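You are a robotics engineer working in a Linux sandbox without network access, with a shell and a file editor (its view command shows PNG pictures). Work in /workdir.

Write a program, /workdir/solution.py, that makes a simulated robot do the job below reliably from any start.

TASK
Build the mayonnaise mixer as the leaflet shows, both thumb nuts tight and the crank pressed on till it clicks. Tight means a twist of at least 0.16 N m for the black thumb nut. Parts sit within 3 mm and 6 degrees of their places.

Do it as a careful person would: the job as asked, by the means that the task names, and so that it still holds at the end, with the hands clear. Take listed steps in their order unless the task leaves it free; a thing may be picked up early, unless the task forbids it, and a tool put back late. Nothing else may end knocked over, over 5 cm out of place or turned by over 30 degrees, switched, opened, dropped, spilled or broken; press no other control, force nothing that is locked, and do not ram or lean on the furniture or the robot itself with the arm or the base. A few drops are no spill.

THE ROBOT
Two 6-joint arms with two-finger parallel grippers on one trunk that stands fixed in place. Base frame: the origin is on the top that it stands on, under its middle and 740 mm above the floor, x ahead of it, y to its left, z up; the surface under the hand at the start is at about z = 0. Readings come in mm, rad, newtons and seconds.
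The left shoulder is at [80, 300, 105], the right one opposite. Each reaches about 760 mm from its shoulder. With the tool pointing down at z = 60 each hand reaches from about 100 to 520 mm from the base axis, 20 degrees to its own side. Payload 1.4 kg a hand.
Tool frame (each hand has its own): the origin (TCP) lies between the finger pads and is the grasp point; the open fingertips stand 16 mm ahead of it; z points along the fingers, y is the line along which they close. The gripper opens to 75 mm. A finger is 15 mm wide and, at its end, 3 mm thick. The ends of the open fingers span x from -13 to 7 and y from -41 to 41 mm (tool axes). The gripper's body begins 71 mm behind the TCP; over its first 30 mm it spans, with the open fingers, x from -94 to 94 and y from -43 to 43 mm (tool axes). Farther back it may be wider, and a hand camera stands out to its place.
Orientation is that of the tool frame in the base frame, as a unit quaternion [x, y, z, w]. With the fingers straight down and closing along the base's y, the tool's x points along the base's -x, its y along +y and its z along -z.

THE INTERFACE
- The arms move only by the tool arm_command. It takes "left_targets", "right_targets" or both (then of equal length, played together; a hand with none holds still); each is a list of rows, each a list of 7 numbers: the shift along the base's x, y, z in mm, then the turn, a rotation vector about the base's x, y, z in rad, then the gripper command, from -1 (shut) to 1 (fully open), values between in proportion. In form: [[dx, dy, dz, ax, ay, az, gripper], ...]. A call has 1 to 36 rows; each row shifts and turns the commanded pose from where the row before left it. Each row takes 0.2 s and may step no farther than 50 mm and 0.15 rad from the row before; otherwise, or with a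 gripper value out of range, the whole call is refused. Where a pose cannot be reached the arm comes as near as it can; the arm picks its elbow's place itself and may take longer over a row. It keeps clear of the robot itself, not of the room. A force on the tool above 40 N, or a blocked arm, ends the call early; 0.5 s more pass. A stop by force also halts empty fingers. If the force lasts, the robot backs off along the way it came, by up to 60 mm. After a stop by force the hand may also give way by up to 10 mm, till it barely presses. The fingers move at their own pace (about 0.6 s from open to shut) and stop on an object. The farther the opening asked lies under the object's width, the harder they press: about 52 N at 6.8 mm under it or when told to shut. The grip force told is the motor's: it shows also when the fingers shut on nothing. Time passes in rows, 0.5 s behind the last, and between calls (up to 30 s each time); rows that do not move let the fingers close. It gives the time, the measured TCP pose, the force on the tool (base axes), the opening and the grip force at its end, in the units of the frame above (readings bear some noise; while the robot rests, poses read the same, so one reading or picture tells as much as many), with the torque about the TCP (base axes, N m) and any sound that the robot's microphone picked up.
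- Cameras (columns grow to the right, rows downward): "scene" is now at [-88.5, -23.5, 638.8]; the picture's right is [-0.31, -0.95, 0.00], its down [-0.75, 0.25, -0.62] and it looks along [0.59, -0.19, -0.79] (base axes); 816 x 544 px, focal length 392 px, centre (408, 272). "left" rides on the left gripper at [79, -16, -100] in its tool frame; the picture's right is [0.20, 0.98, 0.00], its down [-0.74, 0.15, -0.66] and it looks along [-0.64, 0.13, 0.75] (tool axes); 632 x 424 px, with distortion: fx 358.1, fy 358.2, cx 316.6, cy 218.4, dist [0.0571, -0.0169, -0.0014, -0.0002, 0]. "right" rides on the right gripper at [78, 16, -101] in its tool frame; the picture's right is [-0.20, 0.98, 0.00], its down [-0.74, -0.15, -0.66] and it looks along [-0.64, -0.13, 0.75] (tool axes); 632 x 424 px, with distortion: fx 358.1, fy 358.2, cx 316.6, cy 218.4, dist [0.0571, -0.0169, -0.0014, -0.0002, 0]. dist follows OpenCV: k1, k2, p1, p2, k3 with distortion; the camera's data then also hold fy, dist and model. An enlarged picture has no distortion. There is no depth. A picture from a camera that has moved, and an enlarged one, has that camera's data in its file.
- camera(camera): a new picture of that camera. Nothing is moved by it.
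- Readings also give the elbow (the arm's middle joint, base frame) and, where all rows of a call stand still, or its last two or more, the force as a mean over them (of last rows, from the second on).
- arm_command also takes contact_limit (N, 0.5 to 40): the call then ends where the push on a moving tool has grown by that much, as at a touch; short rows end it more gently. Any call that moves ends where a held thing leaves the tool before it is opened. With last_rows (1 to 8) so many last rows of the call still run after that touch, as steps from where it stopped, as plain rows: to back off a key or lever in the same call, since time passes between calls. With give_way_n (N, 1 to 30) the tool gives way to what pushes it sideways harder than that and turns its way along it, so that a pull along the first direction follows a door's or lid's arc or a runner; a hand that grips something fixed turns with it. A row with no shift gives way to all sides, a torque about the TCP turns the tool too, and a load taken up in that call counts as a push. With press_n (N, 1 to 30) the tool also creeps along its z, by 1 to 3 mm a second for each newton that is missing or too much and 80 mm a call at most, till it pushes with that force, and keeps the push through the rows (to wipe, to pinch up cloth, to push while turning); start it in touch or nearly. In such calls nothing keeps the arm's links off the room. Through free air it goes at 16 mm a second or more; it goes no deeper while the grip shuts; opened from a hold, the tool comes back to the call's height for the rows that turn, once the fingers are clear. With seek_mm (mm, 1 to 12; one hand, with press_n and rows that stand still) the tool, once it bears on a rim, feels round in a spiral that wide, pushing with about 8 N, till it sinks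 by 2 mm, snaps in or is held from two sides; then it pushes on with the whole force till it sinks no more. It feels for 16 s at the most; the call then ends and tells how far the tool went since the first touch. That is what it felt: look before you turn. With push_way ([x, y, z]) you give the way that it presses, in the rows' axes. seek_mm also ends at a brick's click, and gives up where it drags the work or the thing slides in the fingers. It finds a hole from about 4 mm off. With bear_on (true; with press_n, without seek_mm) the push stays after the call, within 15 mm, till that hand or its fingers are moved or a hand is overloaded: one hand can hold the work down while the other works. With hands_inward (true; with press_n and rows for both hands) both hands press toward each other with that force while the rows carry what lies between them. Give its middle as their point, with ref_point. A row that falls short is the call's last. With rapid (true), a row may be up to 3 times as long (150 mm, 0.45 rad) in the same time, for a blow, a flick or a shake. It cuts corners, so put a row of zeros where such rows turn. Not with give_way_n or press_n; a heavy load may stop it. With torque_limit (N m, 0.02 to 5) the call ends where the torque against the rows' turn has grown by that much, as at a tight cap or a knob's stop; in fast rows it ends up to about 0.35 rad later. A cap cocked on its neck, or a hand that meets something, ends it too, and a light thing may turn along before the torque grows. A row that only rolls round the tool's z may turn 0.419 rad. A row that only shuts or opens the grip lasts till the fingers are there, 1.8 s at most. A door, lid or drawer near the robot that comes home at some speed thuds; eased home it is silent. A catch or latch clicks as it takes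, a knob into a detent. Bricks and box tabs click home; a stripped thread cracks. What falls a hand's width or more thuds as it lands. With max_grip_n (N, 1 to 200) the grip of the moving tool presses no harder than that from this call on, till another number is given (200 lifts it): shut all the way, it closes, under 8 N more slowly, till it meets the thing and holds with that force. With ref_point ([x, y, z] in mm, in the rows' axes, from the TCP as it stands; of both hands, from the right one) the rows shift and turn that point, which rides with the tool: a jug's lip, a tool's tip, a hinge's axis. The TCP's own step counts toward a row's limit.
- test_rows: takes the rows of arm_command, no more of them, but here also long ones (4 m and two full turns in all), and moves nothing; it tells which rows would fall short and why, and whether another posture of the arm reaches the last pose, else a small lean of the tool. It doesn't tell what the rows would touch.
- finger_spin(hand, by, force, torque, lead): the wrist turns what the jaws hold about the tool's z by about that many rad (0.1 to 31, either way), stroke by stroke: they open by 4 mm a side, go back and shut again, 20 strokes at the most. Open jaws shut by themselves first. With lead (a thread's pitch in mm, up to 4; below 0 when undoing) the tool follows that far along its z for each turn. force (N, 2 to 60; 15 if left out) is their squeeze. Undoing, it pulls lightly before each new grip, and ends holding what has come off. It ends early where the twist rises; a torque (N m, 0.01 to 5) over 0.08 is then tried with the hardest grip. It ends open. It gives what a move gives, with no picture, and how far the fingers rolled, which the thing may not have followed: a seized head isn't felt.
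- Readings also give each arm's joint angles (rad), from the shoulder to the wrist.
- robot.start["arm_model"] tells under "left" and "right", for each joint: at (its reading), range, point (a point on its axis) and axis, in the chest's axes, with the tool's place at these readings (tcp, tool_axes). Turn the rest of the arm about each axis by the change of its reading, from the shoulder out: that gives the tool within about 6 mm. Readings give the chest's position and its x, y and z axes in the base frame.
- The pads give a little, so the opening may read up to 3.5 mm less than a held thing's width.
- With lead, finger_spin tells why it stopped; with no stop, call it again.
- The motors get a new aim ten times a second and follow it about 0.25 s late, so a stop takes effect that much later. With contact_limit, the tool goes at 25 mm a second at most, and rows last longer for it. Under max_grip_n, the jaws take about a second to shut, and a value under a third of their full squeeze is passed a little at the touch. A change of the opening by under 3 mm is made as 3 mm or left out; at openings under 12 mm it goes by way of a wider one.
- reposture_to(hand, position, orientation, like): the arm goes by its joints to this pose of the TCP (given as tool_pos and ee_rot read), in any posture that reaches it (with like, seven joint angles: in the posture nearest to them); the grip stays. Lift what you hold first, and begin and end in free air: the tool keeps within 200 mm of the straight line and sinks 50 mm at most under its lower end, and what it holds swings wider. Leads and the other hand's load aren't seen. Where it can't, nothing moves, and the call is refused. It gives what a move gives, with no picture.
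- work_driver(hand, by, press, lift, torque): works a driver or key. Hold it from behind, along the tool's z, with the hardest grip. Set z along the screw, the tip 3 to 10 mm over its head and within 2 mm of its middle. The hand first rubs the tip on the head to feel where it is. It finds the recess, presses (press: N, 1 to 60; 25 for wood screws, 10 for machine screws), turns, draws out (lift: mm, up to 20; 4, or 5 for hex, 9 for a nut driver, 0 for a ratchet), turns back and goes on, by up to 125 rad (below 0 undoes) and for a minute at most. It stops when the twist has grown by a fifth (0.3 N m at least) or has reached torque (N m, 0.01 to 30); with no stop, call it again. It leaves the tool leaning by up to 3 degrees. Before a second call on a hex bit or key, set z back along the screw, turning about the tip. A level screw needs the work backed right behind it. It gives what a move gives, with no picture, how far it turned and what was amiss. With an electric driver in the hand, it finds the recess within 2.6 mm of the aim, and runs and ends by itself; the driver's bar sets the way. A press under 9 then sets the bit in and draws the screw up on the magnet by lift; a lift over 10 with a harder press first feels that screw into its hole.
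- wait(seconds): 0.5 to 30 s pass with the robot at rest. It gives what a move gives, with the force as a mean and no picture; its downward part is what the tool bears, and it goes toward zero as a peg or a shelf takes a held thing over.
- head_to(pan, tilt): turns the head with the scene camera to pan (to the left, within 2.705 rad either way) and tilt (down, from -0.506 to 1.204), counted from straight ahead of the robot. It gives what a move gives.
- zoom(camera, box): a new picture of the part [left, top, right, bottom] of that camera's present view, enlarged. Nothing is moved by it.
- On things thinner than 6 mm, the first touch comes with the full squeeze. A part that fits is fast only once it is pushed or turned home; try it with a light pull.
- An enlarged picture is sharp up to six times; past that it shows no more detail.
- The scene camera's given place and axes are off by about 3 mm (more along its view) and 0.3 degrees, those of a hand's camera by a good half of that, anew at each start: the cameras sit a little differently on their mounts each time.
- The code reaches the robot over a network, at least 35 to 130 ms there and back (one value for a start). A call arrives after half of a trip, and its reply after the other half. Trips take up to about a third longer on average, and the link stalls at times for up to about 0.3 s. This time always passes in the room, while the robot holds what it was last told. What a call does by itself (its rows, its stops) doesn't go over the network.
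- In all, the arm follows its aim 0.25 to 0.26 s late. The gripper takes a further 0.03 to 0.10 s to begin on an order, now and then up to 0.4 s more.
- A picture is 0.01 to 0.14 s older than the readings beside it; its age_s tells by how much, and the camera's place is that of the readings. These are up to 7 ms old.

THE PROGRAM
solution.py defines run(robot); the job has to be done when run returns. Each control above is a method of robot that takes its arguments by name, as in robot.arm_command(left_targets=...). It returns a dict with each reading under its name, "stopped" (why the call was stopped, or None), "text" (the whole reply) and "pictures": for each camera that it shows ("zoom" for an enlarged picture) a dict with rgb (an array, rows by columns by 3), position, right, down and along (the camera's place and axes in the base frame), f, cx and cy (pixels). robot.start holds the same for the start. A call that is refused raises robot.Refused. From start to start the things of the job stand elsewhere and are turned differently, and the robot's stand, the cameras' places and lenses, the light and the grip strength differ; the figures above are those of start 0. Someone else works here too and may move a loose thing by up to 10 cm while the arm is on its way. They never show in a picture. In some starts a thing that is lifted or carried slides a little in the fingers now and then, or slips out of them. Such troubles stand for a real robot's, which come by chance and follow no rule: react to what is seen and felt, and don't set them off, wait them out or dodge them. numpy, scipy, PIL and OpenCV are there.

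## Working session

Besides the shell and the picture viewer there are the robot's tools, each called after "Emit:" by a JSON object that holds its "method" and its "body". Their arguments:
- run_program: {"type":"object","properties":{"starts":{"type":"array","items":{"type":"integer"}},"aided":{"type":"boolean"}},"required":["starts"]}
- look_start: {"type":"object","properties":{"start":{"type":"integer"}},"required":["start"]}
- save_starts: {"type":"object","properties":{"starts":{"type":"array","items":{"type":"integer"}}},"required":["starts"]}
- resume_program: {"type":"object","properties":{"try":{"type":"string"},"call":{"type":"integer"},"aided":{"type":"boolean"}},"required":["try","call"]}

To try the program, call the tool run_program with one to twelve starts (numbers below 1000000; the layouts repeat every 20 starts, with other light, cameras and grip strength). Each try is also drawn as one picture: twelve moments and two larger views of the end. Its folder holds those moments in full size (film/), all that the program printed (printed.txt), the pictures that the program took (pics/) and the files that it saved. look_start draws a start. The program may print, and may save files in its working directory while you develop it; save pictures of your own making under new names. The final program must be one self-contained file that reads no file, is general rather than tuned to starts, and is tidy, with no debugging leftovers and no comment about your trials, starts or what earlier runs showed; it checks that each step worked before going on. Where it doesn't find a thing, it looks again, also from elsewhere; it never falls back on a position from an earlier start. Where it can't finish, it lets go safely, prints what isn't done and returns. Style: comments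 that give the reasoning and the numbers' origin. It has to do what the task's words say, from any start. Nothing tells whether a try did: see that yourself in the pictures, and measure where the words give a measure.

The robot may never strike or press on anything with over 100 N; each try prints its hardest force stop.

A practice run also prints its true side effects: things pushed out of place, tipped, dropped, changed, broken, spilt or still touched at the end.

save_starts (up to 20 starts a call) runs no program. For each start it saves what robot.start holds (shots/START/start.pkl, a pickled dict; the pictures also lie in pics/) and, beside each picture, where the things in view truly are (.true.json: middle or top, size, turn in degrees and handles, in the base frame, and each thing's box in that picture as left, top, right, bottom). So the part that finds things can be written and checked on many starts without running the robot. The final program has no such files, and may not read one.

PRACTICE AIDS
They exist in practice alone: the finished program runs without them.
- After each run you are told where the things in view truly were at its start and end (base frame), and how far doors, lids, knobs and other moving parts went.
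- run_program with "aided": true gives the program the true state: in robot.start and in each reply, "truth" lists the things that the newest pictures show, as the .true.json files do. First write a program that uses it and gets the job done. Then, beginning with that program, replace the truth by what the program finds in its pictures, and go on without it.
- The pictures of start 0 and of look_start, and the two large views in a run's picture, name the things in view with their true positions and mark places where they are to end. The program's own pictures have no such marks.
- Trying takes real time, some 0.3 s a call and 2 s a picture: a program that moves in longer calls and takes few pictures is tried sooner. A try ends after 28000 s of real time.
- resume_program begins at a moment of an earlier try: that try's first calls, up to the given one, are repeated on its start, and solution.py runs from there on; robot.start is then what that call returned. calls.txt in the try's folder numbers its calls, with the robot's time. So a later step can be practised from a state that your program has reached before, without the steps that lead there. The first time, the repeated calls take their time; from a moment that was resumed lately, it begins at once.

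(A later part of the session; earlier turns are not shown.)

```bash
cd /workdir; cat dev/head.py dev/p1_geom.py dev/p2_vision.py
```

```text
"""Builds the mayonnaise mixer as the leaflet shows it.

The joints' readings are millimetres and degrees off, and the parts fit to half a millimetre. So
every pose that matters is measured: models of the parts are laid over the edges in the pictures,
which places the parts, the hand and the cameras at once. The right hand builds. Over each seat its
own camera, the scene camera and the left hand's camera line the part up from three sides.

Each step is checked by what is seen and felt. After an upset the hand puts down what it holds,
the work place is surveyed anew, and the step is tried again.
"""
import functools
import itertools
import re

import cv2
import numpy as np
from scipy.linalg import eigvalsh
from scipy.sparse.csgraph import dijkstra
from scipy.spatial.distance import cdist
from scipy.spatial.transform import Rotation


# ------------------------------------------------------------------ poses
# A pose is a 4 x 4 matrix; lengths are mm, angles rad.

X, Y, Z = np.eye(3)
deg = np.radians
norm = np.linalg.norm


def pose(p=(0, 0, 0), R=None):
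    T = np.eye(4)
    T[:3, 3] = p
    if R is not None:
        T[:3, :3] = R
    return T


def rot(v):
    return Rotation.from_rotvec(v).as_matrix()


def rotvec(R):
    return Rotation.from_matrix(R[..., :3, :3]).as_rotvec()


def up(height):
    return pose(Z * height)


def turn(v):
    return pose(R=rot(v))


def inv(T):
    return pose(-T[:3, :3].T @ T[:3, 3], T[:3, :3].T)


def true_up(T):
    """T with its axes made square again, so that rounding errors don't pile up."""
    U, _, Vt = np.linalg.svd(T[:3, :3])
    return pose(T[:3, 3], U @ Vt)


def apply(T, points):
    return np.asarray(points, float) @ T[:3, :3].T + T[:3, 3]


def unit(v):
    return v / (norm(v, axis=-1, keepdims=True) + 1e-12)


def angle(a, b):
    return np.arccos(np.clip(unit(a) @ unit(b), -1, 1))


def swing(a, b):
    """The shortest turn that takes direction a to b, as a rotation vector."""
    axis = np.cross(a, b)
    if norm(axis) < 1e-9:
        axis = np.cross(a, X if abs(a[0]) < 0.9 else Y)
    return unit(axis) * angle(a, b)


def moved(T, step):
    """T shifted by step[:3] and turned about its own origin by step[3:] (outer axes)."""
    return pose(T[:3, 3] + step[:3], rot(step[3:]) @ T[:3, :3])


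def step_to(A, B):
    """The step for which moved(A, step) is B."""
    return np.r_[B[:3, 3] - A[:3, 3], rotvec(B[:3, :3] @ A[:3, :3].T)]


# ------------------------------------------------------------------ shapes

class Shape:
    """A thing's form in its own frame, built of turned pieces, blocks and balls.

    The one description gives the edges to look for in pictures, tells what hides what,
    and gives distances for keeping clear."""

    def __init__(self, pitch=1.5, slack=0.1, bar=False):
        self.pitch = pitch                      # mm between the points on an edge
        self.slack = slack                      # mm by which the real thing may differ
        self.bar = bar                          # it is long along x
        self.lines = np.zeros((0, 6))           # point and direction of sharp edges
        self.cones = np.zeros((0, 8))           # x, y, z0, z1, r0, r1, has an outline, bore
        self.rounds = []                        # wires and rounded edges: the ends of the axis, radius, is a wire
        self.blocks = []                        # each: its planes (normal, offset)
        self.balls = np.zeros((0, 4))           # centre and radius
        self.skin = np.zeros((0, 3))            # points on the surface, its corners among them

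    def line(self, a, b):
        a, b = np.array(a, float), np.array(b, float)
        n = int(norm(b - a) / self.pitch + 0.613) or 1
        points = a + np.outer((np.arange(n) + 0.5) / n, b - a)
        self.lines = np.r_[self.lines, np.c_[points, np.tile(unit(b - a), (n, 1))]]
        return self

    def path(self, *points):
            self.line(a, b)
        return self

    def circle(self, r, z, at=(0, 0)):
        a = np.linspace(0, 2 * np.pi, int(2 * np.pi * r / self.pitch + 8.613), endpoint=False)
        c, s = np.cos(a), np.sin(a)
        self.lines = np.r_[self.lines, np.c_[at[0] + r * c, at[1] + r * s, z + 0 * a, -s, c, 0 * a]]
        return self

    def turned(self, profile, at=(0, 0), rims=None, outline=True, bore=0):
        """A solid of revolution through (radius, height) pairs from the bottom up.
        rims: which of these pairs show as sharp circles (all, if left out).
        With a bore it is a thin or clear wall, which hides nothing."""
        around = np.arange(16) * np.pi / 8
        for (r0, z0), (r1, z1) in zip(profile, profile[1:]):
            if z1 > z0:
                self.cones = np.r_[self.cones, [[*at, z0, z1, r0, r1, outline, bore]]]
                for r, z in np.linspace((r0, z0), (r1, z1), int((z1 - z0) / 25) + 2):
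                    a = around[::1 if r > 15 else 2 if r > 5 else 4]
                    self.skin = np.r_[self.skin, np.c_[at[0] + r * np.cos(a), at[1] + r * np.sin(a), z + 0 * a]]
        for i, (r, z) in enumerate(profile):
            if rims is None or i in rims:
                self.circle(r, z, at)
        return self

    def box(self, xs, ys, zs, edges=True):
        corners = np.array(list(itertools.product(xs, ys, zs)), float)
        for i, j in itertools.combinations(range(8), 2):
            if i ^ j in (1, 2, 4):
                self.skin = np.r_[self.skin, np.linspace(*corners[[i, j]], int(norm(corners[i] - corners[j]) / 15) + 2)]
                if edges:
                    self.line(corners[i], corners[j])
        self.blocks.append(np.c_[np.r_[-np.eye(3), np.eye(3)], np.r_[corners[0], -corners[7]]])
        return self

    def slab(self, x, y, height, r):
        """A plate of half-widths x and y, whose upper edges are rounded by r."""
        corners = np.array([(i * (x - r), j * (y - r), height - r) for i, j in ((1, 1), (1, -1), (-1, -1), (-1, 1))])
        self.rounds += [(a, b, r, False) for a, b in zip(corners, np.roll(corners, -1, 0))]
        return self.box((1 - x, x - 1), (1 - y, y - 1), (0, height - r), False).box(
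            (r - x, x - r), (r - y, y - r), (0, height), False)

    def wire(self, r, *points):
        self.rounds += [(a, b, r, True) for a, b in zip(np.array(points), np.array(points[1:]))]
        return self

    def beads(self, balls):
        self.balls = np.r_[self.balls, balls]
        self.skin = np.r_[self.skin, *[balls[:, :3] + balls[:, 3:] * way for way in (-1, 1)]]
        return self

    def edges(self, eye):
        """Sharp edges, and the outlines that the turned pieces have when seen from eye."""
        out = [self.lines]
        for x, y, z0, z1, r0, r1, outline, _ in self.cones:
            k = (r1 - r0) / (z1 - z0)
            cos = (r0 + k * (eye[2] - z0)) / (np.hypot(eye[0] - x, eye[1] - y) + 1e-9)
            n = int((z1 - z0) / self.pitch + 0.213)
            if outline and n and abs(cos) < 1:
                h = (np.arange(n) + 0.5) / n * (z1 - z0)
                for a in np.arctan2(eye[1] - y, eye[0] - x) + np.arccos(cos) * np.array([1, -1]):
                    along = np.array([k * np.cos(a), k * np.sin(a), 1])
                    foot = [x + r0 * np.cos(a), y + r0 * np.sin(a), z0]
                    out.append(np.c_[foot + np.outer(h, along), np.tile(unit(along), (n, 1))])
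        for a, b, r, wire in self.rounds:
            way, n = unit(b - a), int(norm(b - a) / self.pitch)
            across = unit(np.cross(way, eye - a))
            for side in (across, -across):
                # On its near side a plate's rounded edge has no outline; it shades off into its shadow.
                if wire or (side @ np.cross(Z, way) > 0 and side[2] > -0.2):
                    out.append(np.c_[np.linspace(a, b, n) + r * side, np.tile(way, (n, 1))])
        return np.concatenate(out)

    def middle(self):
        return (self.skin.min(0) + self.skin.max(0)) / 2

    def radius(self):
        return norm(self.skin - self.middle, axis=1).max()

    def hides(self, points, eye, grow=-0.25):
        """Which points are hidden from eye. Shrunk a little, a solid leaves its own edges in view."""
        hidden = np.zeros(len(points), bool)
        middle, radius = self.middle, self.radius
        rays = eye - points
        t = np.clip(((middle - points) * rays).sum(1) / (rays * rays).sum(1), 0, 1)
        near = norm(points + t[:, None] * rays - middle, axis=1) < radius + grow + 1
        p, d = points[near], rays[near]
        hit = np.zeros(len(p), bool)
        x, y, z0, z1, r0, r1 = self.cones[self.cones[:, 7] == 0, :6].T
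        if len(x) and len(p):
            px, py, pz = p[:, :1] - x, p[:, 1:2] - y, p[:, 2:]
            dx, dy, dz = d[:, :1], d[:, 1:2], d[:, 2:] + 1e-9
            ta, tb = (z0 - grow / 2 - pz) / dz, (z1 + grow / 2 - pz) / dz
            t0, t1 = np.maximum(np.minimum(ta, tb), 0), np.minimum(np.maximum(ta, tb), 1)
            k = (r1 - r0) / (z1 - z0)
            r, dr = r0 + grow + k * (pz - z0), k * dz
            a, b, c = dx * dx + dy * dy - dr * dr, px * dx + py * dy - r * dr, px * px + py * py - r * r
            inside = [(a * t + 2 * b) * t + c < 0 for t in (t0, t1, np.clip(-b / (a + 1e-12), t0, t1))]
            hit |= ((t1 > t0) & np.any(inside, 0)).any(1)
        for planes in self.blocks if len(p) else []:
            gap, rate = p @ planes[:, :3].T + planes[:, 3] - grow, d @ planes[:, :3].T + 1e-12
            t = -gap / rate
            hit |= np.where(rate < 0, t, 0).max(1).clip(0) < np.where(rate > 0, t, 1).min(1).clip(None, 1)
        # A camera isn't hidden by its own housing.
        balls = self.balls[norm(self.balls[:, :3] - eye, axis=1) > self.balls[:, 3] + 20]
        if len(balls) and len(p):
            to, way = balls[:, :3] - eye, -unit(d)
            t = (way @ to.T).clip(0, norm(d, axis=1)[:, None])
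            hit |= ((to * to).sum(1) - 2 * t * (way @ to.T) + t * t < (balls[:, 3] + grow) ** 2).any(1)
        hidden[near] = hit
        return hidden

    def distance(self, points):
        """How far each point is from the solid; below naught inside it."""
        best = np.full(len(points), 1e9)
        x, y, z0, z1, r0, r1, _, bore = self.cones.T
        if len(x):
            z, r = points[:, 2:], np.hypot(points[:, :1] - x, points[:, 1:2] - y)
            k = (r1 - r0) / (z1 - z0)
            side = (r - r0 - k * (np.clip(z, z0, z1) - z0)) / np.hypot(1, k)
            side = np.where(bore > 0, np.maximum(side, bore - r), side)
            end = np.maximum(z0 - z, z - z1)
            best = np.where((side > 0) & (end > 0), np.hypot(side, end), np.maximum(side, end)).min(1)
        for planes in self.blocks:
            gaps = points @ planes[:, :3].T + planes[:, 3]
            best = np.minimum(best, norm(gaps.clip(0), axis=1) + gaps.max(1).clip(None, 0))
        if len(self.balls):
            best = np.minimum(best, (cdist(points, self.balls[:, :3]) - self.balls[:, 3]).min(1))
        return best


class Body:
    """A frame, with or without a shape, that stands in the room or rides on a parent."""

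    def __init__(self, name, shape=None, T=None, parent=None, grow=-0.25):
        self.name, self.shape, self.parent, self.grow = name, shape, parent, grow
        self.local = np.eye(4) if T is None else T

    @property
    def T(self):
        return self.local if self.parent is None else self.parent.T @ self.local

    @T.setter
    def T(self, T):
        self.local = true_up(T if self.parent is None else inv(self.parent.T) @ T)

    def attach(self, parent):
        T = self.T
        self.parent = parent
        self.T = T

    def rides_on(self, other):
        return self is other or (self.parent is not None and self.parent.rides_on(other))
from p1_geom import *  #DEV


# ------------------------------------------------------------------ pictures

WAYS = 8            # edge directions told apart in a search


def camera_pose(data):
    return true_up(pose(data["position"], np.c_[data["right"], data["down"], data["along"]]))


class Picture:
    """A picture without distortion; camera is the Body whose pose it was taken from."""

    def __init__(self, data, camera):
        self.rgb, self.camera = data["rgb"], camera
        # Pixel centres lie at whole numbers here, half a pixel from the camera's count.
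        self.f, self.centre = data["f"], np.array([data["cx"], data["cy"]]) - 0.5
        self.size = np.array(self.rgb.shape[1::-1])
        if "dist" in data:
            # A 5 % longer lens keeps the straightened picture free of empty borders.
            lens, straight = (np.array([[fx, 0, self.centre[0]], [0, fy, self.centre[1]], [0, 0, 1]])
                              for fx, fy in ((self.f, data["fy"]), (1.05 * self.f,) * 2))
            grid = cv2.initUndistortRectifyMap(lens, np.array(data["dist"], float), None, straight,
                                               self.rgb.shape[1::-1], cv2.CV_32FC1)
            self.rgb = cv2.remap(self.rgb, *grid, cv2.INTER_CUBIC, borderMode=cv2.BORDER_REPLICATE)
            self.f *= 1.05
        # On a log scale an edge counts the same in the light and in the shade.
        self.log = cv2.GaussianBlur(np.log(self.rgb.astype(np.float32) + 25), (0, 0), 0.8)
        self.maps = {}

    def project(self, points):
        p = apply(inv(self.camera.T), points)
        return self.centre + self.f * p[..., :2] / np.maximum(p[..., 2:], 1)

    def ray(self, pixel):
        return self.camera.T[:3, :3] @ np.r_[(np.asarray(pixel) - self.centre) / self.f, 1]

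    def shows(self, points, border=3):
        uv = self.project(points)
        return ((uv > border) & (uv < self.size - 1 - border)).all(-1) & \
               (apply(inv(self.camera.T), points)[..., 2] > 20)

    def pixel(self, point):
        """The width of a pixel at that point, in mm."""
        return apply(inv(self.camera.T), point)[..., 2] / self.f

    def normals(self, points, directions):
        along = unit(self.project(points + 0.05 * directions) - self.project(points))
        return np.c_[-along[:, 1], along[:, 0]]

    def sample(self, image, uv):
        flat = uv.reshape(len(uv), -1, 2).astype(np.float32)
        out = cv2.remap(image, flat, None, cv2.INTER_LINEAR, borderMode=cv2.BORDER_REPLICATE)
        return out.reshape(uv.shape[:-1] + image.shape[2:])

    def crossings(self, uv, normals, reach, keep=5):
        """The strongest edges that cross each normal within reach: offsets (px) and strengths (0..1)."""
        offsets = np.arange(-reach - 2, reach + 3)
        along = np.c_[normals[:, 1], -normals[:, 0]]
        grid = uv[:, None, None] + offsets[:, None, None] * normals[:, None, None] \
            + np.array([-1.5, 0, 1.5])[:, None] * along[:, None, None]
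        strip = self.sample(self.log, grid)
        across = norm((strip[:, 2:] - strip[:, :-2]).mean(2), axis=-1) / 2
        askew = norm(strip[:, 1:-1, 2] - strip[:, 1:-1, 0], axis=-1) / 3
        before, here, after = across[:, :-2], across[:, 1:-1], across[:, 2:]
        peak = (here > before) & (here >= after)
        shift = 0.5 * (before - after) / np.minimum(before - 2 * here + after, -1e-9)
        # Grain gives slopes of about 0.01 a pixel; an edge that runs askew is another edge.
        strength = peak * here ** 2 / (here ** 2 + 0.03 ** 2 + (2.5 * askew[:, 1:-1]) ** 2)
        best = np.argsort(-strength, axis=1)[:, :keep]
        return (np.take_along_axis(offsets[2:-2] + shift.clip(-1, 1), best, 1),
                np.take_along_axis(strength, best, 1))

    def edge_maps(self, shrink):
        """For each direction, how much an edge runs that way nearby. Clutter, which has edges of
        all directions, comes out as naught."""
        if shrink not in self.maps:
            small = cv2.resize(self.log, None, fx=1 / shrink, fy=1 / shrink, interpolation=cv2.INTER_AREA)
            gx, gy = (cv2.Scharr(small, -1, i, 1 - i) / 32 for i in (1, 0))
            xx, yy, xy = (gx * gx).sum(2), (gy * gy).sum(2), (gx * gy).sum(2)
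            way = np.arctan2(2 * xy, xx - yy) / 2
            strength = (xx + yy) / (xx + yy + 0.04 ** 2)
            maps = np.array([cv2.GaussianBlur(cv2.dilate(strength * np.cos(way - k * np.pi / WAYS) ** 10,
                                                         np.ones((2, 2))), (0, 0), 0.7) for k in range(WAYS)])
            self.maps[shrink] = maps - maps.mean(0)
        return self.maps[shrink]


def hidden(points, eye, blockers):
    out = np.zeros(len(points), bool)
    for other in blockers:
        back = inv(other.T)
        out[~out] = other.shape.hides(apply(back, points[~out]), apply(back, eye), other.grow)
    return out


def visible_edges(body, picture, blockers, spacing=3.0, border=3):
    """The points of the body's edges that this picture can show, some spacing pixels apart
    (in the body's frame), and their directions."""
    T, eye = body.T, picture.camera.T[:3, 3]
    edges = body.shape.edges(apply(inv(T), eye))
    points, directions = apply(T, edges[:, :3]), edges[:, 3:] @ T[:3, :3].T
    seen_length = norm(np.cross(directions, unit(points - eye)), axis=1)
    share = np.minimum(body.shape.pitch * seen_length / np.maximum(picture.pixel(points), 1e-3) / spacing, 1)
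    keep = picture.shows(points, border) & (np.diff(np.floor(np.cumsum(share)), prepend=0) > 0)
    keep[keep] = ~hidden(points[keep], eye, [body] + [b for b in blockers if b is not body])
    return edges[keep]


class Match:
    """The edges found round one body's edges in one picture."""

    def __init__(self, body, picture, blockers, reach):
        self.body, self.picture = body, picture
        self.edges = visible_edges(body, picture, blockers)
        if len(self.edges):
            points = apply(body.T, self.edges[:, :3])
            self.uv = picture.project(points)
            self.normals = picture.normals(points, self.edges[:, 3:] @ body.T[:3, :3].T)
            self.offsets, self.strengths = picture.crossings(self.uv, self.normals, reach)

    def misses(self, blur):
        """The points, how far (px) the likely edge lies from each, and how sure that is."""
        points = apply(self.body.T, self.edges[:, :3])
        miss = self.offsets - ((self.picture.project(points) - self.uv) * self.normals).sum(1)[:, None]
        weight = self.strengths * np.exp(-0.5 * (miss / blur) ** 2)
        total = weight.sum(1)
        return points, (weight * miss).sum(1) / (total + 1e-9), total / (total + 0.15)

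    def found(self):
        """How many of the points were found. A bar's flanks count little, as they would match wherever
        along them it is taken to be."""
        flank = self.body.shape.bar & (abs(self.edges[:, 3]) > 0.9)
        return np.average(self.misses(0.8)[2], weights=np.where(flank, 0.05, 1)) * len(self.edges)

    def gradient(self, points):
        """How far the points cross their normals in the picture for each mm of shift in the room."""
        C = self.picture.camera.T
        p = apply(inv(C), points)
        g = np.c_[self.normals, -(self.normals * p[:, :2]).sum(1) / p[:, 2]] * (self.picture.f / p[:, 2:])
        return g @ C[:3, :3].T


def loose(shift, tilt, z=None, yaw=None):
    """A covariance for a pose: mm and degrees; z and yaw, about the room's upright, may differ."""
    return np.diag(np.r_[shift, shift, shift if z is None else z,
                         deg([tilt, tilt, tilt if yaw is None else yaw])] ** 2 + 1e-10)


def fit(pictures, bodies, free, blockers, reach=8, expected=None):
    """Move the free frames till the bodies' edges lie on those in the pictures.

    free maps each frame to the covariance of its pose about the expected one (by default, where
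    it is now). reach is how many pixels off the edges may be at first; each round halves it.
    Returns for each view of a body: the body, how many of its edge points were found, and of how many."""
    frames = list(free)
    expected = {f: (expected or {}).get(f, f.local) for f in frames}
    prior = [np.linalg.inv(free[f]) for f in frames]
    blur = reach / 2
    while True:
        matches = [Match(b, p, blockers, int(2.5 * blur + 1.5)) for p in pictures for b in bodies]
        matches = [m for m in matches if len(m.edges)]
        for width in (blur, blur * 0.85, blur * 0.7, blur * 0.6):
            H, g = np.zeros((6 * len(frames),) * 2), np.zeros(6 * len(frames))
            for i, f in enumerate(frames):
                at = slice(6 * i, 6 * i + 6)
                H[at, at] = prior[i]
                g[at] = prior[i] @ step_to(f.T, expected[f] if f.parent is None else f.parent.T @ expected[f])
            for m in matches:
                points, miss, sure = m.misses(width)
                slope = m.gradient(points)
                J = np.hstack([np.c_[slope, np.cross(points - f.T[:3, 3], slope)]
                               * (m.body.rides_on(f) - m.picture.camera.rides_on(f)) for f in frames])
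                # Neighbouring points err alike, so each counts as if it were 1.5 px unsure, or more;
                # and however many there are, they can't place a thing better than its form is known.
                slack = m.body.shape.slack / m.picture.pixel(points)
                weighted = J.T * (sure / (max(1.5, 1.5 * width) ** 2 + slack ** 2 * len(points) / 2))
                H += weighted @ J
                g += weighted @ miss
            step = np.linalg.solve(H, g)
            changes = [inv(f.T) @ moved(f.T, step[6 * i:6 * i + 6]) for i, f in enumerate(frames)]
            for f, change in zip(frames, changes):
                f.local = true_up(f.local @ change)
        if blur < 1.3:
            break
        blur = max(blur / 2, 1.2)
    return [(m.body, m.found(), len(m.edges)) for m in matches]


def slide(maps, uv, layers, reach):
    """The mean of maps[layer] at the points uv, for every shift of up to reach pixels.
    The layers count about alike, however many points each has."""
    total = np.zeros((len(maps),) + (2 * reach + 1,) * 2, np.float32)
    height, width = maps.shape[1:]
    for (u, v), k in zip(np.round(uv).astype(int) - reach, layers):
        u0, v0, u1, v1 = max(u, 0), max(v, 0), min(u + 2 * reach + 1, width), min(v + 2 * reach + 1, height)
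        if u1 > u0 and v1 > v0:
            total[k, v0 - v:v1 - v, u0 - u:u1 - u] += maps[k, v0:v1, u0:u1]
    counts = np.bincount(layers, minlength=len(maps))
    weights = 1 / (counts + 0.5 * counts.mean())
    return np.tensordot(weights, total, 1) / (weights @ counts)


def way_of(normals):
    return np.round(np.arctan2(normals[:, 1], normals[:, 0]) * WAYS / np.pi).astype(int) % WAYS


def aim_camera(picture, frame, bodies, blockers, doubt, tries=4):
    """Poses of the frame that carries the camera, drawn from the covariance doubt, at which the
    bodies' edges lie best on the picture's; the best first."""
    start, camera, rng = frame.T, inv(frame.T) @ picture.camera.T, np.random.default_rng(0)
    edges = [(b.T, visible_edges(b, picture, blockers, 6)) for b in bodies]
    points = np.concatenate([apply(T, e[:, :3]) for T, e in edges])
    directions = np.concatenate([e[:, 3:] @ T[:3, :3].T for T, e in edges])
    if len(points) < 20:
        return []
    every, shrink = len(points) // 250 + 1, 3
    points, layers = points[::every], way_of(picture.normals(points, directions))[::every]
    maps = np.pad(picture.edge_maps(shrink), ((0, 0), (20, 20), (20, 20)))
    counts = np.bincount(layers)
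    weights = 1 / (counts + 0.5 * counts.mean())[layers]

    def aimed(T, reach):
        """Each drawn pose is also turned about the camera, which only slides the picture."""
        C = T @ camera
        p = apply(inv(C), points)
        uv = (picture.centre + picture.f * p[:, :2] / np.maximum(p[:, 2:], 1) + 0.5) // shrink + 20
        u, v = uv.clip(10, np.array(maps.shape[:0:-1]) - 11).astype(int).T[:, :, None, None]
        shifts = np.arange(-reach, reach + 1)
        score = np.tensordot(weights, maps[layers[:, None, None], v + shifts[:, None], u + shifts], 1)
        v, u = shifts[list(np.unravel_index(score.argmax(), score.shape))] * shrink / picture.f
        return score.max(), C @ turn([v, -u, 0]) @ inv(camera)

    found, centres = [], [start]
    for spread, count, reach in ((1.2, 500, 8), (0.4, 40, 3), (0.15, 30, 2)):
        found += [aimed(moved(T, step), reach) for T in centres
                  for step in spread * rng.multivariate_normal(np.zeros(6), doubt, count)]
        centres = []
        for _, T in sorted(found, key=lambda item: -item[0]):
            if len(centres) < 8 and all(norm(step_to(T, other) * [1, 1, 1, 200, 200, 200]) > 8 for other in centres):
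                centres.append(T)
    return centres[:tries]
```

```bash
cd /workdir; cat dev/p3_kin.py dev/p4_parts.py
```

```text
from p2_vision import *  #DEV


# ------------------------------------------------------------------ an arm's geometry
# Lengths from robot.start["arm_model"], turned back to the posture with all links square.

SHOULDERS = {"left": np.array([60.0, 300.0, 105.0]), "right": np.array([60.0, -300.0, 105.0])}
SHOULDER_OUT, UPPER_ARM, FOREARM, FOREARM_UP, WRIST = 20.0, 264.0, 245.0, 60.0, 74.0
TCP_IN_WRIST = np.array([44.0, 0.0, 166.3])     # tool axes: the fingers stand off the roll axis
# The elbow's end is set short of the stretched arm, whose joints would swing far for a small shift.
LOWEST = np.array([-2.583, -1.536, 0.5, -1.536, 0.035, -2.059])
HIGHEST = np.array([3.019, 2.059, 3.054, 1.536, 3.107, 2.059])
TOOL_IN_ROLL = np.c_[-Z, Y, X]


def about(axis, angles):
    """The turn about that axis, for one angle or an array of them."""
    K, a = np.cross(np.eye(3), axis), np.asarray(angles)[..., None, None]
    return np.eye(3) + np.sin(a) * K + (1 - np.cos(a)) * (K @ K)


def links(q, base):
    """Frames of the upper arm, the forearm, the wrist and the tool, for one or many postures."""
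    q = np.asarray(q, float)
    q1, q2, q3, q4, q5, q6 = np.moveaxis(q, -1, 0)
    waist = about(Z, q1)
    upper, fore, wrist = (waist @ about(Y, a) for a in (q2, q2 + q3 - np.pi / 2, q2 + q3 + q4 - np.pi / 2))
    tool = wrist @ about(Z, np.pi / 2 - q5) @ about(X, q6) @ TOOL_IN_ROLL
    shoulder = base + waist @ (SHOULDER_OUT * X)
    elbow = shoulder + upper @ (UPPER_ARM * Z)
    centre = elbow + fore @ [FOREARM, 0, FOREARM_UP] + wrist @ (WRIST * X)
    T = np.zeros((4,) + q.shape[:-1] + (4, 4))
    T[..., :3, :3] = upper, fore, wrist, tool
    T[..., :3, 3] = shoulder, elbow, centre, centre + tool @ TCP_IN_WRIST
    T[..., 3, 3] = 1
    return T


def inverse(T, base):
    """The posture (elbow up) for one or many tool poses; NaN where the arm is too short."""
    R = T[..., :3, :3]
    centre = T[..., :3, 3] - R @ TCP_IN_WRIST - base
    q1 = np.arctan2(centre[..., 1], centre[..., 0])
    M = about(Z, -q1) @ R @ TOOL_IN_ROLL.T
    pitch = np.arctan2(-M[..., 2, 0], M[..., 0, 0])
    q5 = np.pi / 2 - np.arcsin(M[..., 1, 0].clip(-1, 1))
    q6 = np.arctan2(-M[..., 1, 2], M[..., 1, 1])
    out = np.hypot(centre[..., 0], centre[..., 1]) - SHOULDER_OUT - WRIST * np.cos(pitch)
    up = centre[..., 2] + WRIST * np.sin(pitch)
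    fore, span = np.hypot(FOREARM, FOREARM_UP), np.hypot(out, up)
    cos = (span ** 2 - UPPER_ARM ** 2 - fore ** 2) / (2 * UPPER_ARM * fore)
    bend = np.arccos(np.where(abs(cos) < 1, cos, np.nan))
    q2 = np.arctan2(out, up) - np.arctan2(fore * np.sin(bend), UPPER_ARM + fore * np.cos(bend))
    q3 = bend + np.arctan2(FOREARM_UP, FOREARM)
    return np.stack([q1, q2, q3, pitch - q2 - q3 + np.pi / 2, q5, q6], -1)


def jacobian(q):
    """The tool's step (mm, rad) for each joint's rad."""
    T, *others = links(q + 1e-5 * np.eye(7, 6, -1), np.zeros(3))[3]
    return np.array([step_to(T, other) for other in others]).T / 1e-5


def room_in_joints(q):
    """How far the tightest joint is from its end; below naught where there is no such posture."""
    return np.nan_to_num(np.minimum(q - LOWEST, HIGHEST - q).min(-1), nan=-1)


# ------------------------------------------------------------------ an arm's bulk
# Measured in the scene camera's pictures of the arm; tool axes unless told otherwise.

TIP = 16.0                                      # the fingertips stand this far ahead of the TCP
# Along a finger, from its tip back: z, the x of its slanted edge, and its thickness.
FINGER = np.array([(TIP, -6, 2.8), (-12, -30, 7), (-38, -53, 18), (-56, -95, 26), (-80, -95, 26)])
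FINGER_EDGE = 6.3                               # the x of its straight edge, which faces the camera


def finger_balls():
    """Balls that fill the finger on the +y side, with its pad at y = 0."""
    balls = []
    for z in (14.6, 11.5, 8, 4, -1, -7, -14, -23, -34, -48, -66):
        back, thick = (np.interp(-z, -FINGER[:, 0], FINGER[:, k]) for k in (1, 2))
        r = thick / 2
        balls += [(x, r, z, r) for x in np.linspace(back + r, FINGER_EDGE - r, 4 if z > 10 else 5)]
    return np.array(balls)


def finger_outline(side):
    """The outline of a finger as its hand's camera sees it."""
    points = [(6.6, 25.8, -56.4), (6.8, 7.1, -11.5), (6.1, 2.8, 15.8), (6.1, 0, 15.8), (-5.9, 0, 15.8),
              (-30, 0.75, -12.3), (-53, 2.4, -38.3)]
    shape = Shape(slack=0.05).path(*np.array(points) * [1, side, 1])
    shape.skin = np.array(points)
    return shape


FINGER_BALLS = finger_balls()
# All but the fingers are given 4 mm more than they measure, since nothing aims them.
BALLS_ON_LINKS = (
    np.array([(0, 0, z, 48) for z in (90, 150, 210, 264)], float),
    np.array([(30, 0, 55, 55)] + [(x, 0, 60, 42) for x in (85, 135, 185)], float),
    np.array([(-74, 0, 0, 48), (-35, 0, 25, 42), (0, 0, 38, 42), (0, 0, 0, 38)], float),
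    np.array([(x, y, -80, 21) for x in (-82, -56, -30, -5) for y in (-28, 0, 28)]
             + [(-44, 0, -108, 36), (-44, 0, -138, 36), (-84, 0, -108, 24)], float))


def hand_balls(opening, camera):
    """The gripper's balls at that opening, with the camera on its stalk."""
    finger = FINGER_BALLS + [0, opening / 2, 0, 0]
    housing = camera[:3, 3] - 19 * camera[:3, 2]
    stalk = np.c_[np.linspace((0, 0, -120), housing, 7)[:-1], np.full(6, 11)]
    return np.r_[finger, finger * [1, -1, 1, 1], BALLS_ON_LINKS[3], stalk, [[*housing, 25]]]
from p3_kin import *  #DEV


# ------------------------------------------------------------------ the kit
# Sizes were measured by laying these shapes over enlarged pictures of the parts. Each frame has
# z up from the part's underside as built in, and x along the stand toward the crank's end.

POSTS, JAR_AT, BEARINGS, AXLE, BOSS = (-95, 95), (-20, 0), (-39, -1), (48, 0), (-20, -38)
BOARD_TOP, REST_TOP = 12, 20                    # above the table
FOOT_TOP, POST_TOP, ROD_TOP = 12, 128, 176      # above the stand's underside
BOARD_HALF = np.array([160.5, 340.5])


def stand_shape():
    shape = Shape().turned([(59, FOOT_TOP), (59, 23.4)], JAR_AT, rims=[1], bore=53).circle(55, 23.4, JAR_AT)
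    for x in POSTS:
        shape.turned([(7.9, FOOT_TOP), (7.9, POST_TOP), (3, POST_TOP), (3, ROD_TOP - 1), (2, ROD_TOP)],
                     (x, 0), rims=[0, 1, 4])
    return shape


def rack_shape():
    """The two cups and the two sleeves that are fixed on the board, in the board's frame."""
    shape = Shape(slack=0.3)
    for at, outer, inner, top in (((-95, 295), 19.8, 15.7, 46.6), ((-95, 215), 19.8, 15.7, 46.6),
                                  ((115, -225), 8.4, 4.6, 30), ((115, -300), 8.4, 4.6, 30)):
        shape.turned([(outer, BOARD_TOP), (outer, top)], at, rims=[1], bore=inner).circle(inner, top, at)
    return shape


def rests_shape():
    """The two bars on the board that the strap lies on."""
    return (Shape().box((22, 58), (-63.5, -56.5), (BOARD_TOP, REST_TOP), False)
            .box((22, 58), (76.5, 83.5), (BOARD_TOP, REST_TOP), False))


def room_shape():
    """The table, the two walls, and room for the cloths and tins beside the board; board's frame."""
    return (Shape(slack=1).box((-450, 400), (-600, 900), (-50, 0), False)
            .box((390, 440), (-600, 900), (0, 800), False).box((-900, 400), (-640, -585), (0, 800), False)
            .box((-180, 300), (365, 650), (0, 55), False).box((-70, 90), (-585, -405), (0, 45), False))


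def leaflet_shape():
    """A sheet of 420 by 300 mm, x into it and z up along it, with the lines that frame its steps."""
    shape = Shape(4, 0.6).box((0, 8), (-210, 210), (0, 300), False)
    shape.path((0, 210, 0), (0, 210, 300), (0, -210, 300), (0, -210, 0))
    for z in (7.5, 95, 183, 270):
        shape.line((0, -201, z), (0, 201, z))
    for y in np.linspace(-201, 201, 6):
        shape.line((0, y, 95), (0, y, 270))
    return shape


def gear_shape(teeth, tip, root, height):
    shape = Shape()
    for k in range(teeth):
        tooth = [np.array([r * np.cos(2 * np.pi * (k + at) / teeth), r * np.sin(2 * np.pi * (k + at) / teeth), height])
                 for r, at in ((root, -0.325), (tip, -0.125), (tip, 0.125), (root, 0.325), (root, 0.675))]
        shape.path(*tooth)
        for corner in tooth[1:3]:
            shape.line(corner, corner - Z * height)
    return shape.turned([((tip + root) / 2, 0), ((tip + root) / 2, height)], rims=[], outline=False)


def bridge_shape():
    shape = Shape(bar=True).box((-107, 107), (-26, 26), (0, 8))
    for x in POSTS:
        shape.turned([(9, 8), (9, 28)], (x, 0)).circle(3.5, 28, (x, 0))
    for x in BEARINGS:
        shape.circle(18.8, 8, (x, 0)).circle(16.6, 8, (x, 0))
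    shape.turned([(10, 8), (10, 11), (4, 11), (4, 22.5), (3, 23.5)], AXLE, rims=[0, 1, 2, 4])
    return shape.turned([(10, 0), (10, 22)], BOSS).circle(6.3, 22, BOSS)


def beater_shape():
    shape = Shape().turned([(3, 0), (3, 98), (13.4, 98), (16.3, 101), (16.3, 109), (18.5, 109), (18.5, 112),
                            (4, 112), (4, 126), (3, 127)], rims=[2, 3, 5, 6, 7, 9])
    for a in np.arange(1, 8, 2) * np.pi / 4:
        shape.wire(1, *[(r * np.cos(a), r * np.sin(a), z) for r, z in ((2, 1), (13.7, 7.5), (13.7, 65), (3, 80))])
    # The loops take up the room that they sweep, but hide nothing.
    return shape.turned([(3, 0), (14.7, 8), (14.7, 65), (3, 81)], rims=[], outline=False, bore=0.1)


def strap_shape():
    shape = Shape(bar=True).box((-107, 107), (-14, 14), (0, 6)).circle(7.9, 6, AXLE)
    for x in POSTS:
        shape.circle(3.7, 6, (x, 0))
    return shape


def crank_shape():
    return (Shape().turned([(11.7, 0), (11.7, 17)]).circle(5.3, 0).box((10, 47), (-6, 6), (0, 5.6))
            .turned([(4.9, 5.6), (8.8, 16.5), (8.9, 31.7), (4.6, 37)], KNOB, rims=[3]))


KNOB = (41, 0)
PLAIN = 0.66                                    # the share of a thing's edges that a picture shows, as a rule
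ROUND = np.arange(24) * np.pi / 12              # headings of the hand about a round hold


class Kind:
    """What is alike in parts of one sort.

    holds: where the fingers can take it, as (x, y, the height that they must stay above, width,
    headings, what speaks against it). guides: the heights above its seat at which it has to find
    a hole or a pin. tilts: in degrees, how it lies as laid out, and how it can lie after a fall.
    down: the tilts at which it can be put down. yaws: the turns about its own axis that look
    different. tint: its colour and some points inside the pieces that have it. spins: it may sit
    at any turn. leans: it can lean on the board's edge. sides: by how much the fingers may be
    askew to its flanks. play: the tilts at which it can be brought in, as its holes are wide.
    pinches: its height, if it can be taken by its top and underside when it lies on its side.
    catch: the height at which a thread or a snap stops it from sinking any farther by itself.
    spares: more holds, which are too far from its hole to build it in by, but do to turn it over."""

    def __init__(self, shape, holds, guides, tilts=((0,), ()), down=(0,), yaws=(0,), tint=None, plain=PLAIN,
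                 teeth=0, spins=True, leans=False, sides=(0,), play=(0,), pinches=(), catch=0, spares=()):
        self.shape, self.holds, self.guides, self.tilts, self.down = shape, holds, guides, tilts, down
        self.tint, self.plain, self.teeth, self.spins, self.leans = tint, plain, teeth, spins, leans
        self.sides, self.play, self.pinches, self.catch, self.spares = sides, play, pinches, catch, spares
        self.yaws = np.arange(3) * 2 * np.pi / 3 / teeth if teeth else yaws


def ring_of(radius, z):
    return np.c_[radius * np.cos(ROUND[::3]), radius * np.sin(ROUND[::3]), np.full(8, z)]


KINDS = {
    "jar": Kind(Shape().turned([(52, 0), (52, 105)], bore=48.6).circle(48.6, 105),
                [(50.3 * np.cos(a), 50.3 * np.sin(a), 84, 3.4, [a + np.pi / 2, a - np.pi / 2], 0) for a in ROUND],
                guides=[9], plain=0.45),
    "bridge": Kind(bridge_shape(), [(*BOSS, 0, 20, ROUND, 0), (*BOSS, 8, 20, ROUND, 0)], guides=[48],
                   yaws=np.arange(72) * np.pi / 36, spins=False,
                   tint=("green", [(x, y, 8) for x in (-75, 25, 72) for y in (-18, 18)])),
    "beater": Kind(beater_shape(), [(0, 0, 112, 8, ROUND, 0), (0, 0, 80, 6, ROUND, 0.5)], guides=[108, 10],
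                   tilts=((0,), (88,)), down=(88,), teeth=4, plain=0.6),
    "small gear": Kind(gear_shape(25, 20.1, 17.3, 8).turned([(11, 8), (11, 15)]).circle(4.2, 15),
                       [(0, 0, 8, 22, ROUND, 0), (0, 0, 0, 40, ROUND, 0.3)], guides=[16], tilts=((0,), (180,)),
                       teeth=25, tint=("cream", ring_of(13, 8)), leans=True),
    "large gear": Kind(gear_shape(40, 31.2, 28.6, 8).turned([(10.7, 8), (10.7, 15), (7, 15), (7, 45), (5, 45),
                                                           (5, 57), (4, 58)], rims=[0, 1, 2, 3, 6]),
                       [(0, 0, 26, 14, ROUND, 0)], guides=[12.5], tilts=((0,), (118,)),
                       teeth=40, tint=("brass", ring_of(22, 5)), plain=0.62),
    "strap": Kind(strap_shape(), [(x, 0, z, 28, [0, np.pi], abs(x) / 60 + z / 6 + 1)
                                  for x in (0, -10, 10, -20, 20) for z in (-6, -0.5)],
                  sides=(-15, -12, -9, 0, 9, 12, 15), play=(-8, -4, 0, 4, 8), guides=[41, 28, 20],
                  yaws=np.arange(72) * np.pi / 36, spins=False, plain=0.74,
                  tint=("steel", [(x, 0, 6) for x in (-75, -40, -5, 25, 72)])),
    "nut": Kind(Shape().turned([(6.5, 0), (6.5, 4.5), (13.3, 4.5), (13.3, 16)]).circle(3.1, 16).circle(3.1, 0),
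                [(0, 0, 2, 26.6, ROUND, 0)], guides=[14], catch=6, tilts=((0,), (90, 180)),
                tint=("black", ring_of(8, 10)), leans=True),
    "crank": Kind(crank_shape(), [(0, 0, 1, 23.4, ROUND, 0), (0, 0, 6, 23.4, ROUND, 0.1)], guides=[13], catch=7,
                  tilts=((89, -89), (0,)), down=(0, 15, -15, 89, -89), spins=False, yaws=np.arange(36) * np.pi / 18,
                  pinches=[17], spares=[(*KNOB, 16, 17.8, ROUND, 1)],
                  tint=("red", [(*KNOB, z) for z in (17, 22, 27, 32)]), plain=0.58),
    "funnel": Kind(Shape().turned([(4.5, 0), (4.5, 20), (9, 20), (9, 39), (24, 59), (24, 73)],
                                  rims=[0, 2, 4, 5]).circle(20.4, 73),
                   [(0, 0, 57, 48, ROUND, 0), (0, 0, 22, 18, ROUND, 0.3)], guides=[20],
                   tilts=((0,), (72, 180)), down=(72,)),
    "pin": Kind(Shape().turned([(3.5, 0), (3.5, 59), (6, 59), (7.9, 61), (7.9, 74), (6, 76)], rims=[3, 4, 5]),
                [(0, 0, 63, 16, ROUND, 0)], guides=[50], tilts=((0,), (86, 180)), down=(86,), plain=0.56,
                tint=("red", [(0, 0, z) for z in (64, 68, 72)])),
}


class Part(Body):
    """A part of the mixer, and its seat: where the leaflet shows it, in the frame of what bears it."""

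    def __init__(self, name, kind, bearer, seat):
        self.kind = KINDS[kind]
        super().__init__(name, self.kind.shape)
        self.bearer, self.seat = bearer, pose(seat)
        self.known = self.done = False
        self.fast = not self.kind.catch         # a thread has to be tight and a snap has to click; the rest only sit
        self.came_from = None                   # where it last lay on the board
        self.failed = []                        # poses of the tool in which it was taken to no avail

    @property
    def place(self):
        """Its seat on the bearer as that sits now. However a bearer has spun, the heading is the stand's."""
        T = self.bearer.T @ self.seat
        if isinstance(self.bearer, Part) and self.bearer.kind.spins:
            axes = self.bearer.place[:3, :3]
            T[:3, :3] = rot(swing(axes[:, 2], T[:3, 2])) @ axes
        return T

    @property
    def height(self):
        return (inv(self.place) @ self.T)[2, 3]

    @property
    def threaded(self):
        """Is it over its seat, and low enough to be on its pins or in its hole?"""
        x, y, z = (inv(self.place) @ self.T)[:3, 3]
        return np.hypot(x, y) < 8 and -5 < z < self.kind.guides[0] + 3

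    @property
    def caught(self):
        """Has it got as far as its thread or snap?"""
        return self.threaded and self.kind.catch > 0 and self.height < self.kind.catch + 2.5

    @property
    def guided(self):
        """Is it so far on all of its pins that it can't but stay on them?"""
        return self.threaded and self.height < self.kind.guides[-1] - 6

    def miss(self):
        """How far its middle is off its place, and how askew it is: mm and rad."""
        step = step_to(self.place @ pose(self.shape.middle), self.T @ pose(self.shape.middle))
        return norm(step[:3]), angle(self.T[:3, 2], self.place[:3, 2]) if self.kind.spins else norm(step[3:])

    @property
    def in_place(self):
        """The task allows 3 mm and 6 degrees; one degree is kept for the pictures' error."""
        off, askew = self.miss()
        return off < 3 and askew < deg(5)

    def goals(self):
        """The poses in which it can be brought to its seat, and what speaks against each."""
        ways = list(itertools.product(ROUND if self.kind.spins else [0], deg(self.kind.play)))
        return (np.array([self.place @ turn(Z * yaw) @ turn(X * tilt) for yaw, tilt in ways]),
                np.array([30 * tilt ** 2 for _, tilt in ways]))


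def parts_in_order(stand):
    """The parts in the order of the leaflet's steps 2 to 11; step 1, the stand, is there already."""
    jar = Part("jar", "jar", stand, (*JAR_AT, FOOT_TOP + 2))
    bridge = Part("bridge", "bridge", stand, (0, 0, POST_TOP))
    sides = ("left", "right")
    beaters = [Part(f"{side} beater", "beater", bridge, (x, 0, -100)) for side, x in zip(sides, BEARINGS)]
    gears = [Part(f"{side} small gear", "small gear", beater, (0, 0, 112)) for side, beater in zip(sides, beaters)]
    large = Part("large gear", "large gear", bridge, (*AXLE, 11))
    strap = Part("strap", "strap", stand, (0, 0, POST_TOP + 28))
    nuts = [Part(f"{side} thumb nut", "nut", stand, (x, 0, POST_TOP + 34)) for side, x in zip(sides, POSTS)]
    crank = Part("crank", "crank", large, (0, 0, 45))
    funnel = Part("funnel", "funnel", bridge, (*BOSS, 2))
    pin = Part("drip pin", "pin", funnel, (0, 0, 23))
    return [jar, bridge, *beaters, *gears, large, strap, *nuts, crank, funnel, pin]
```

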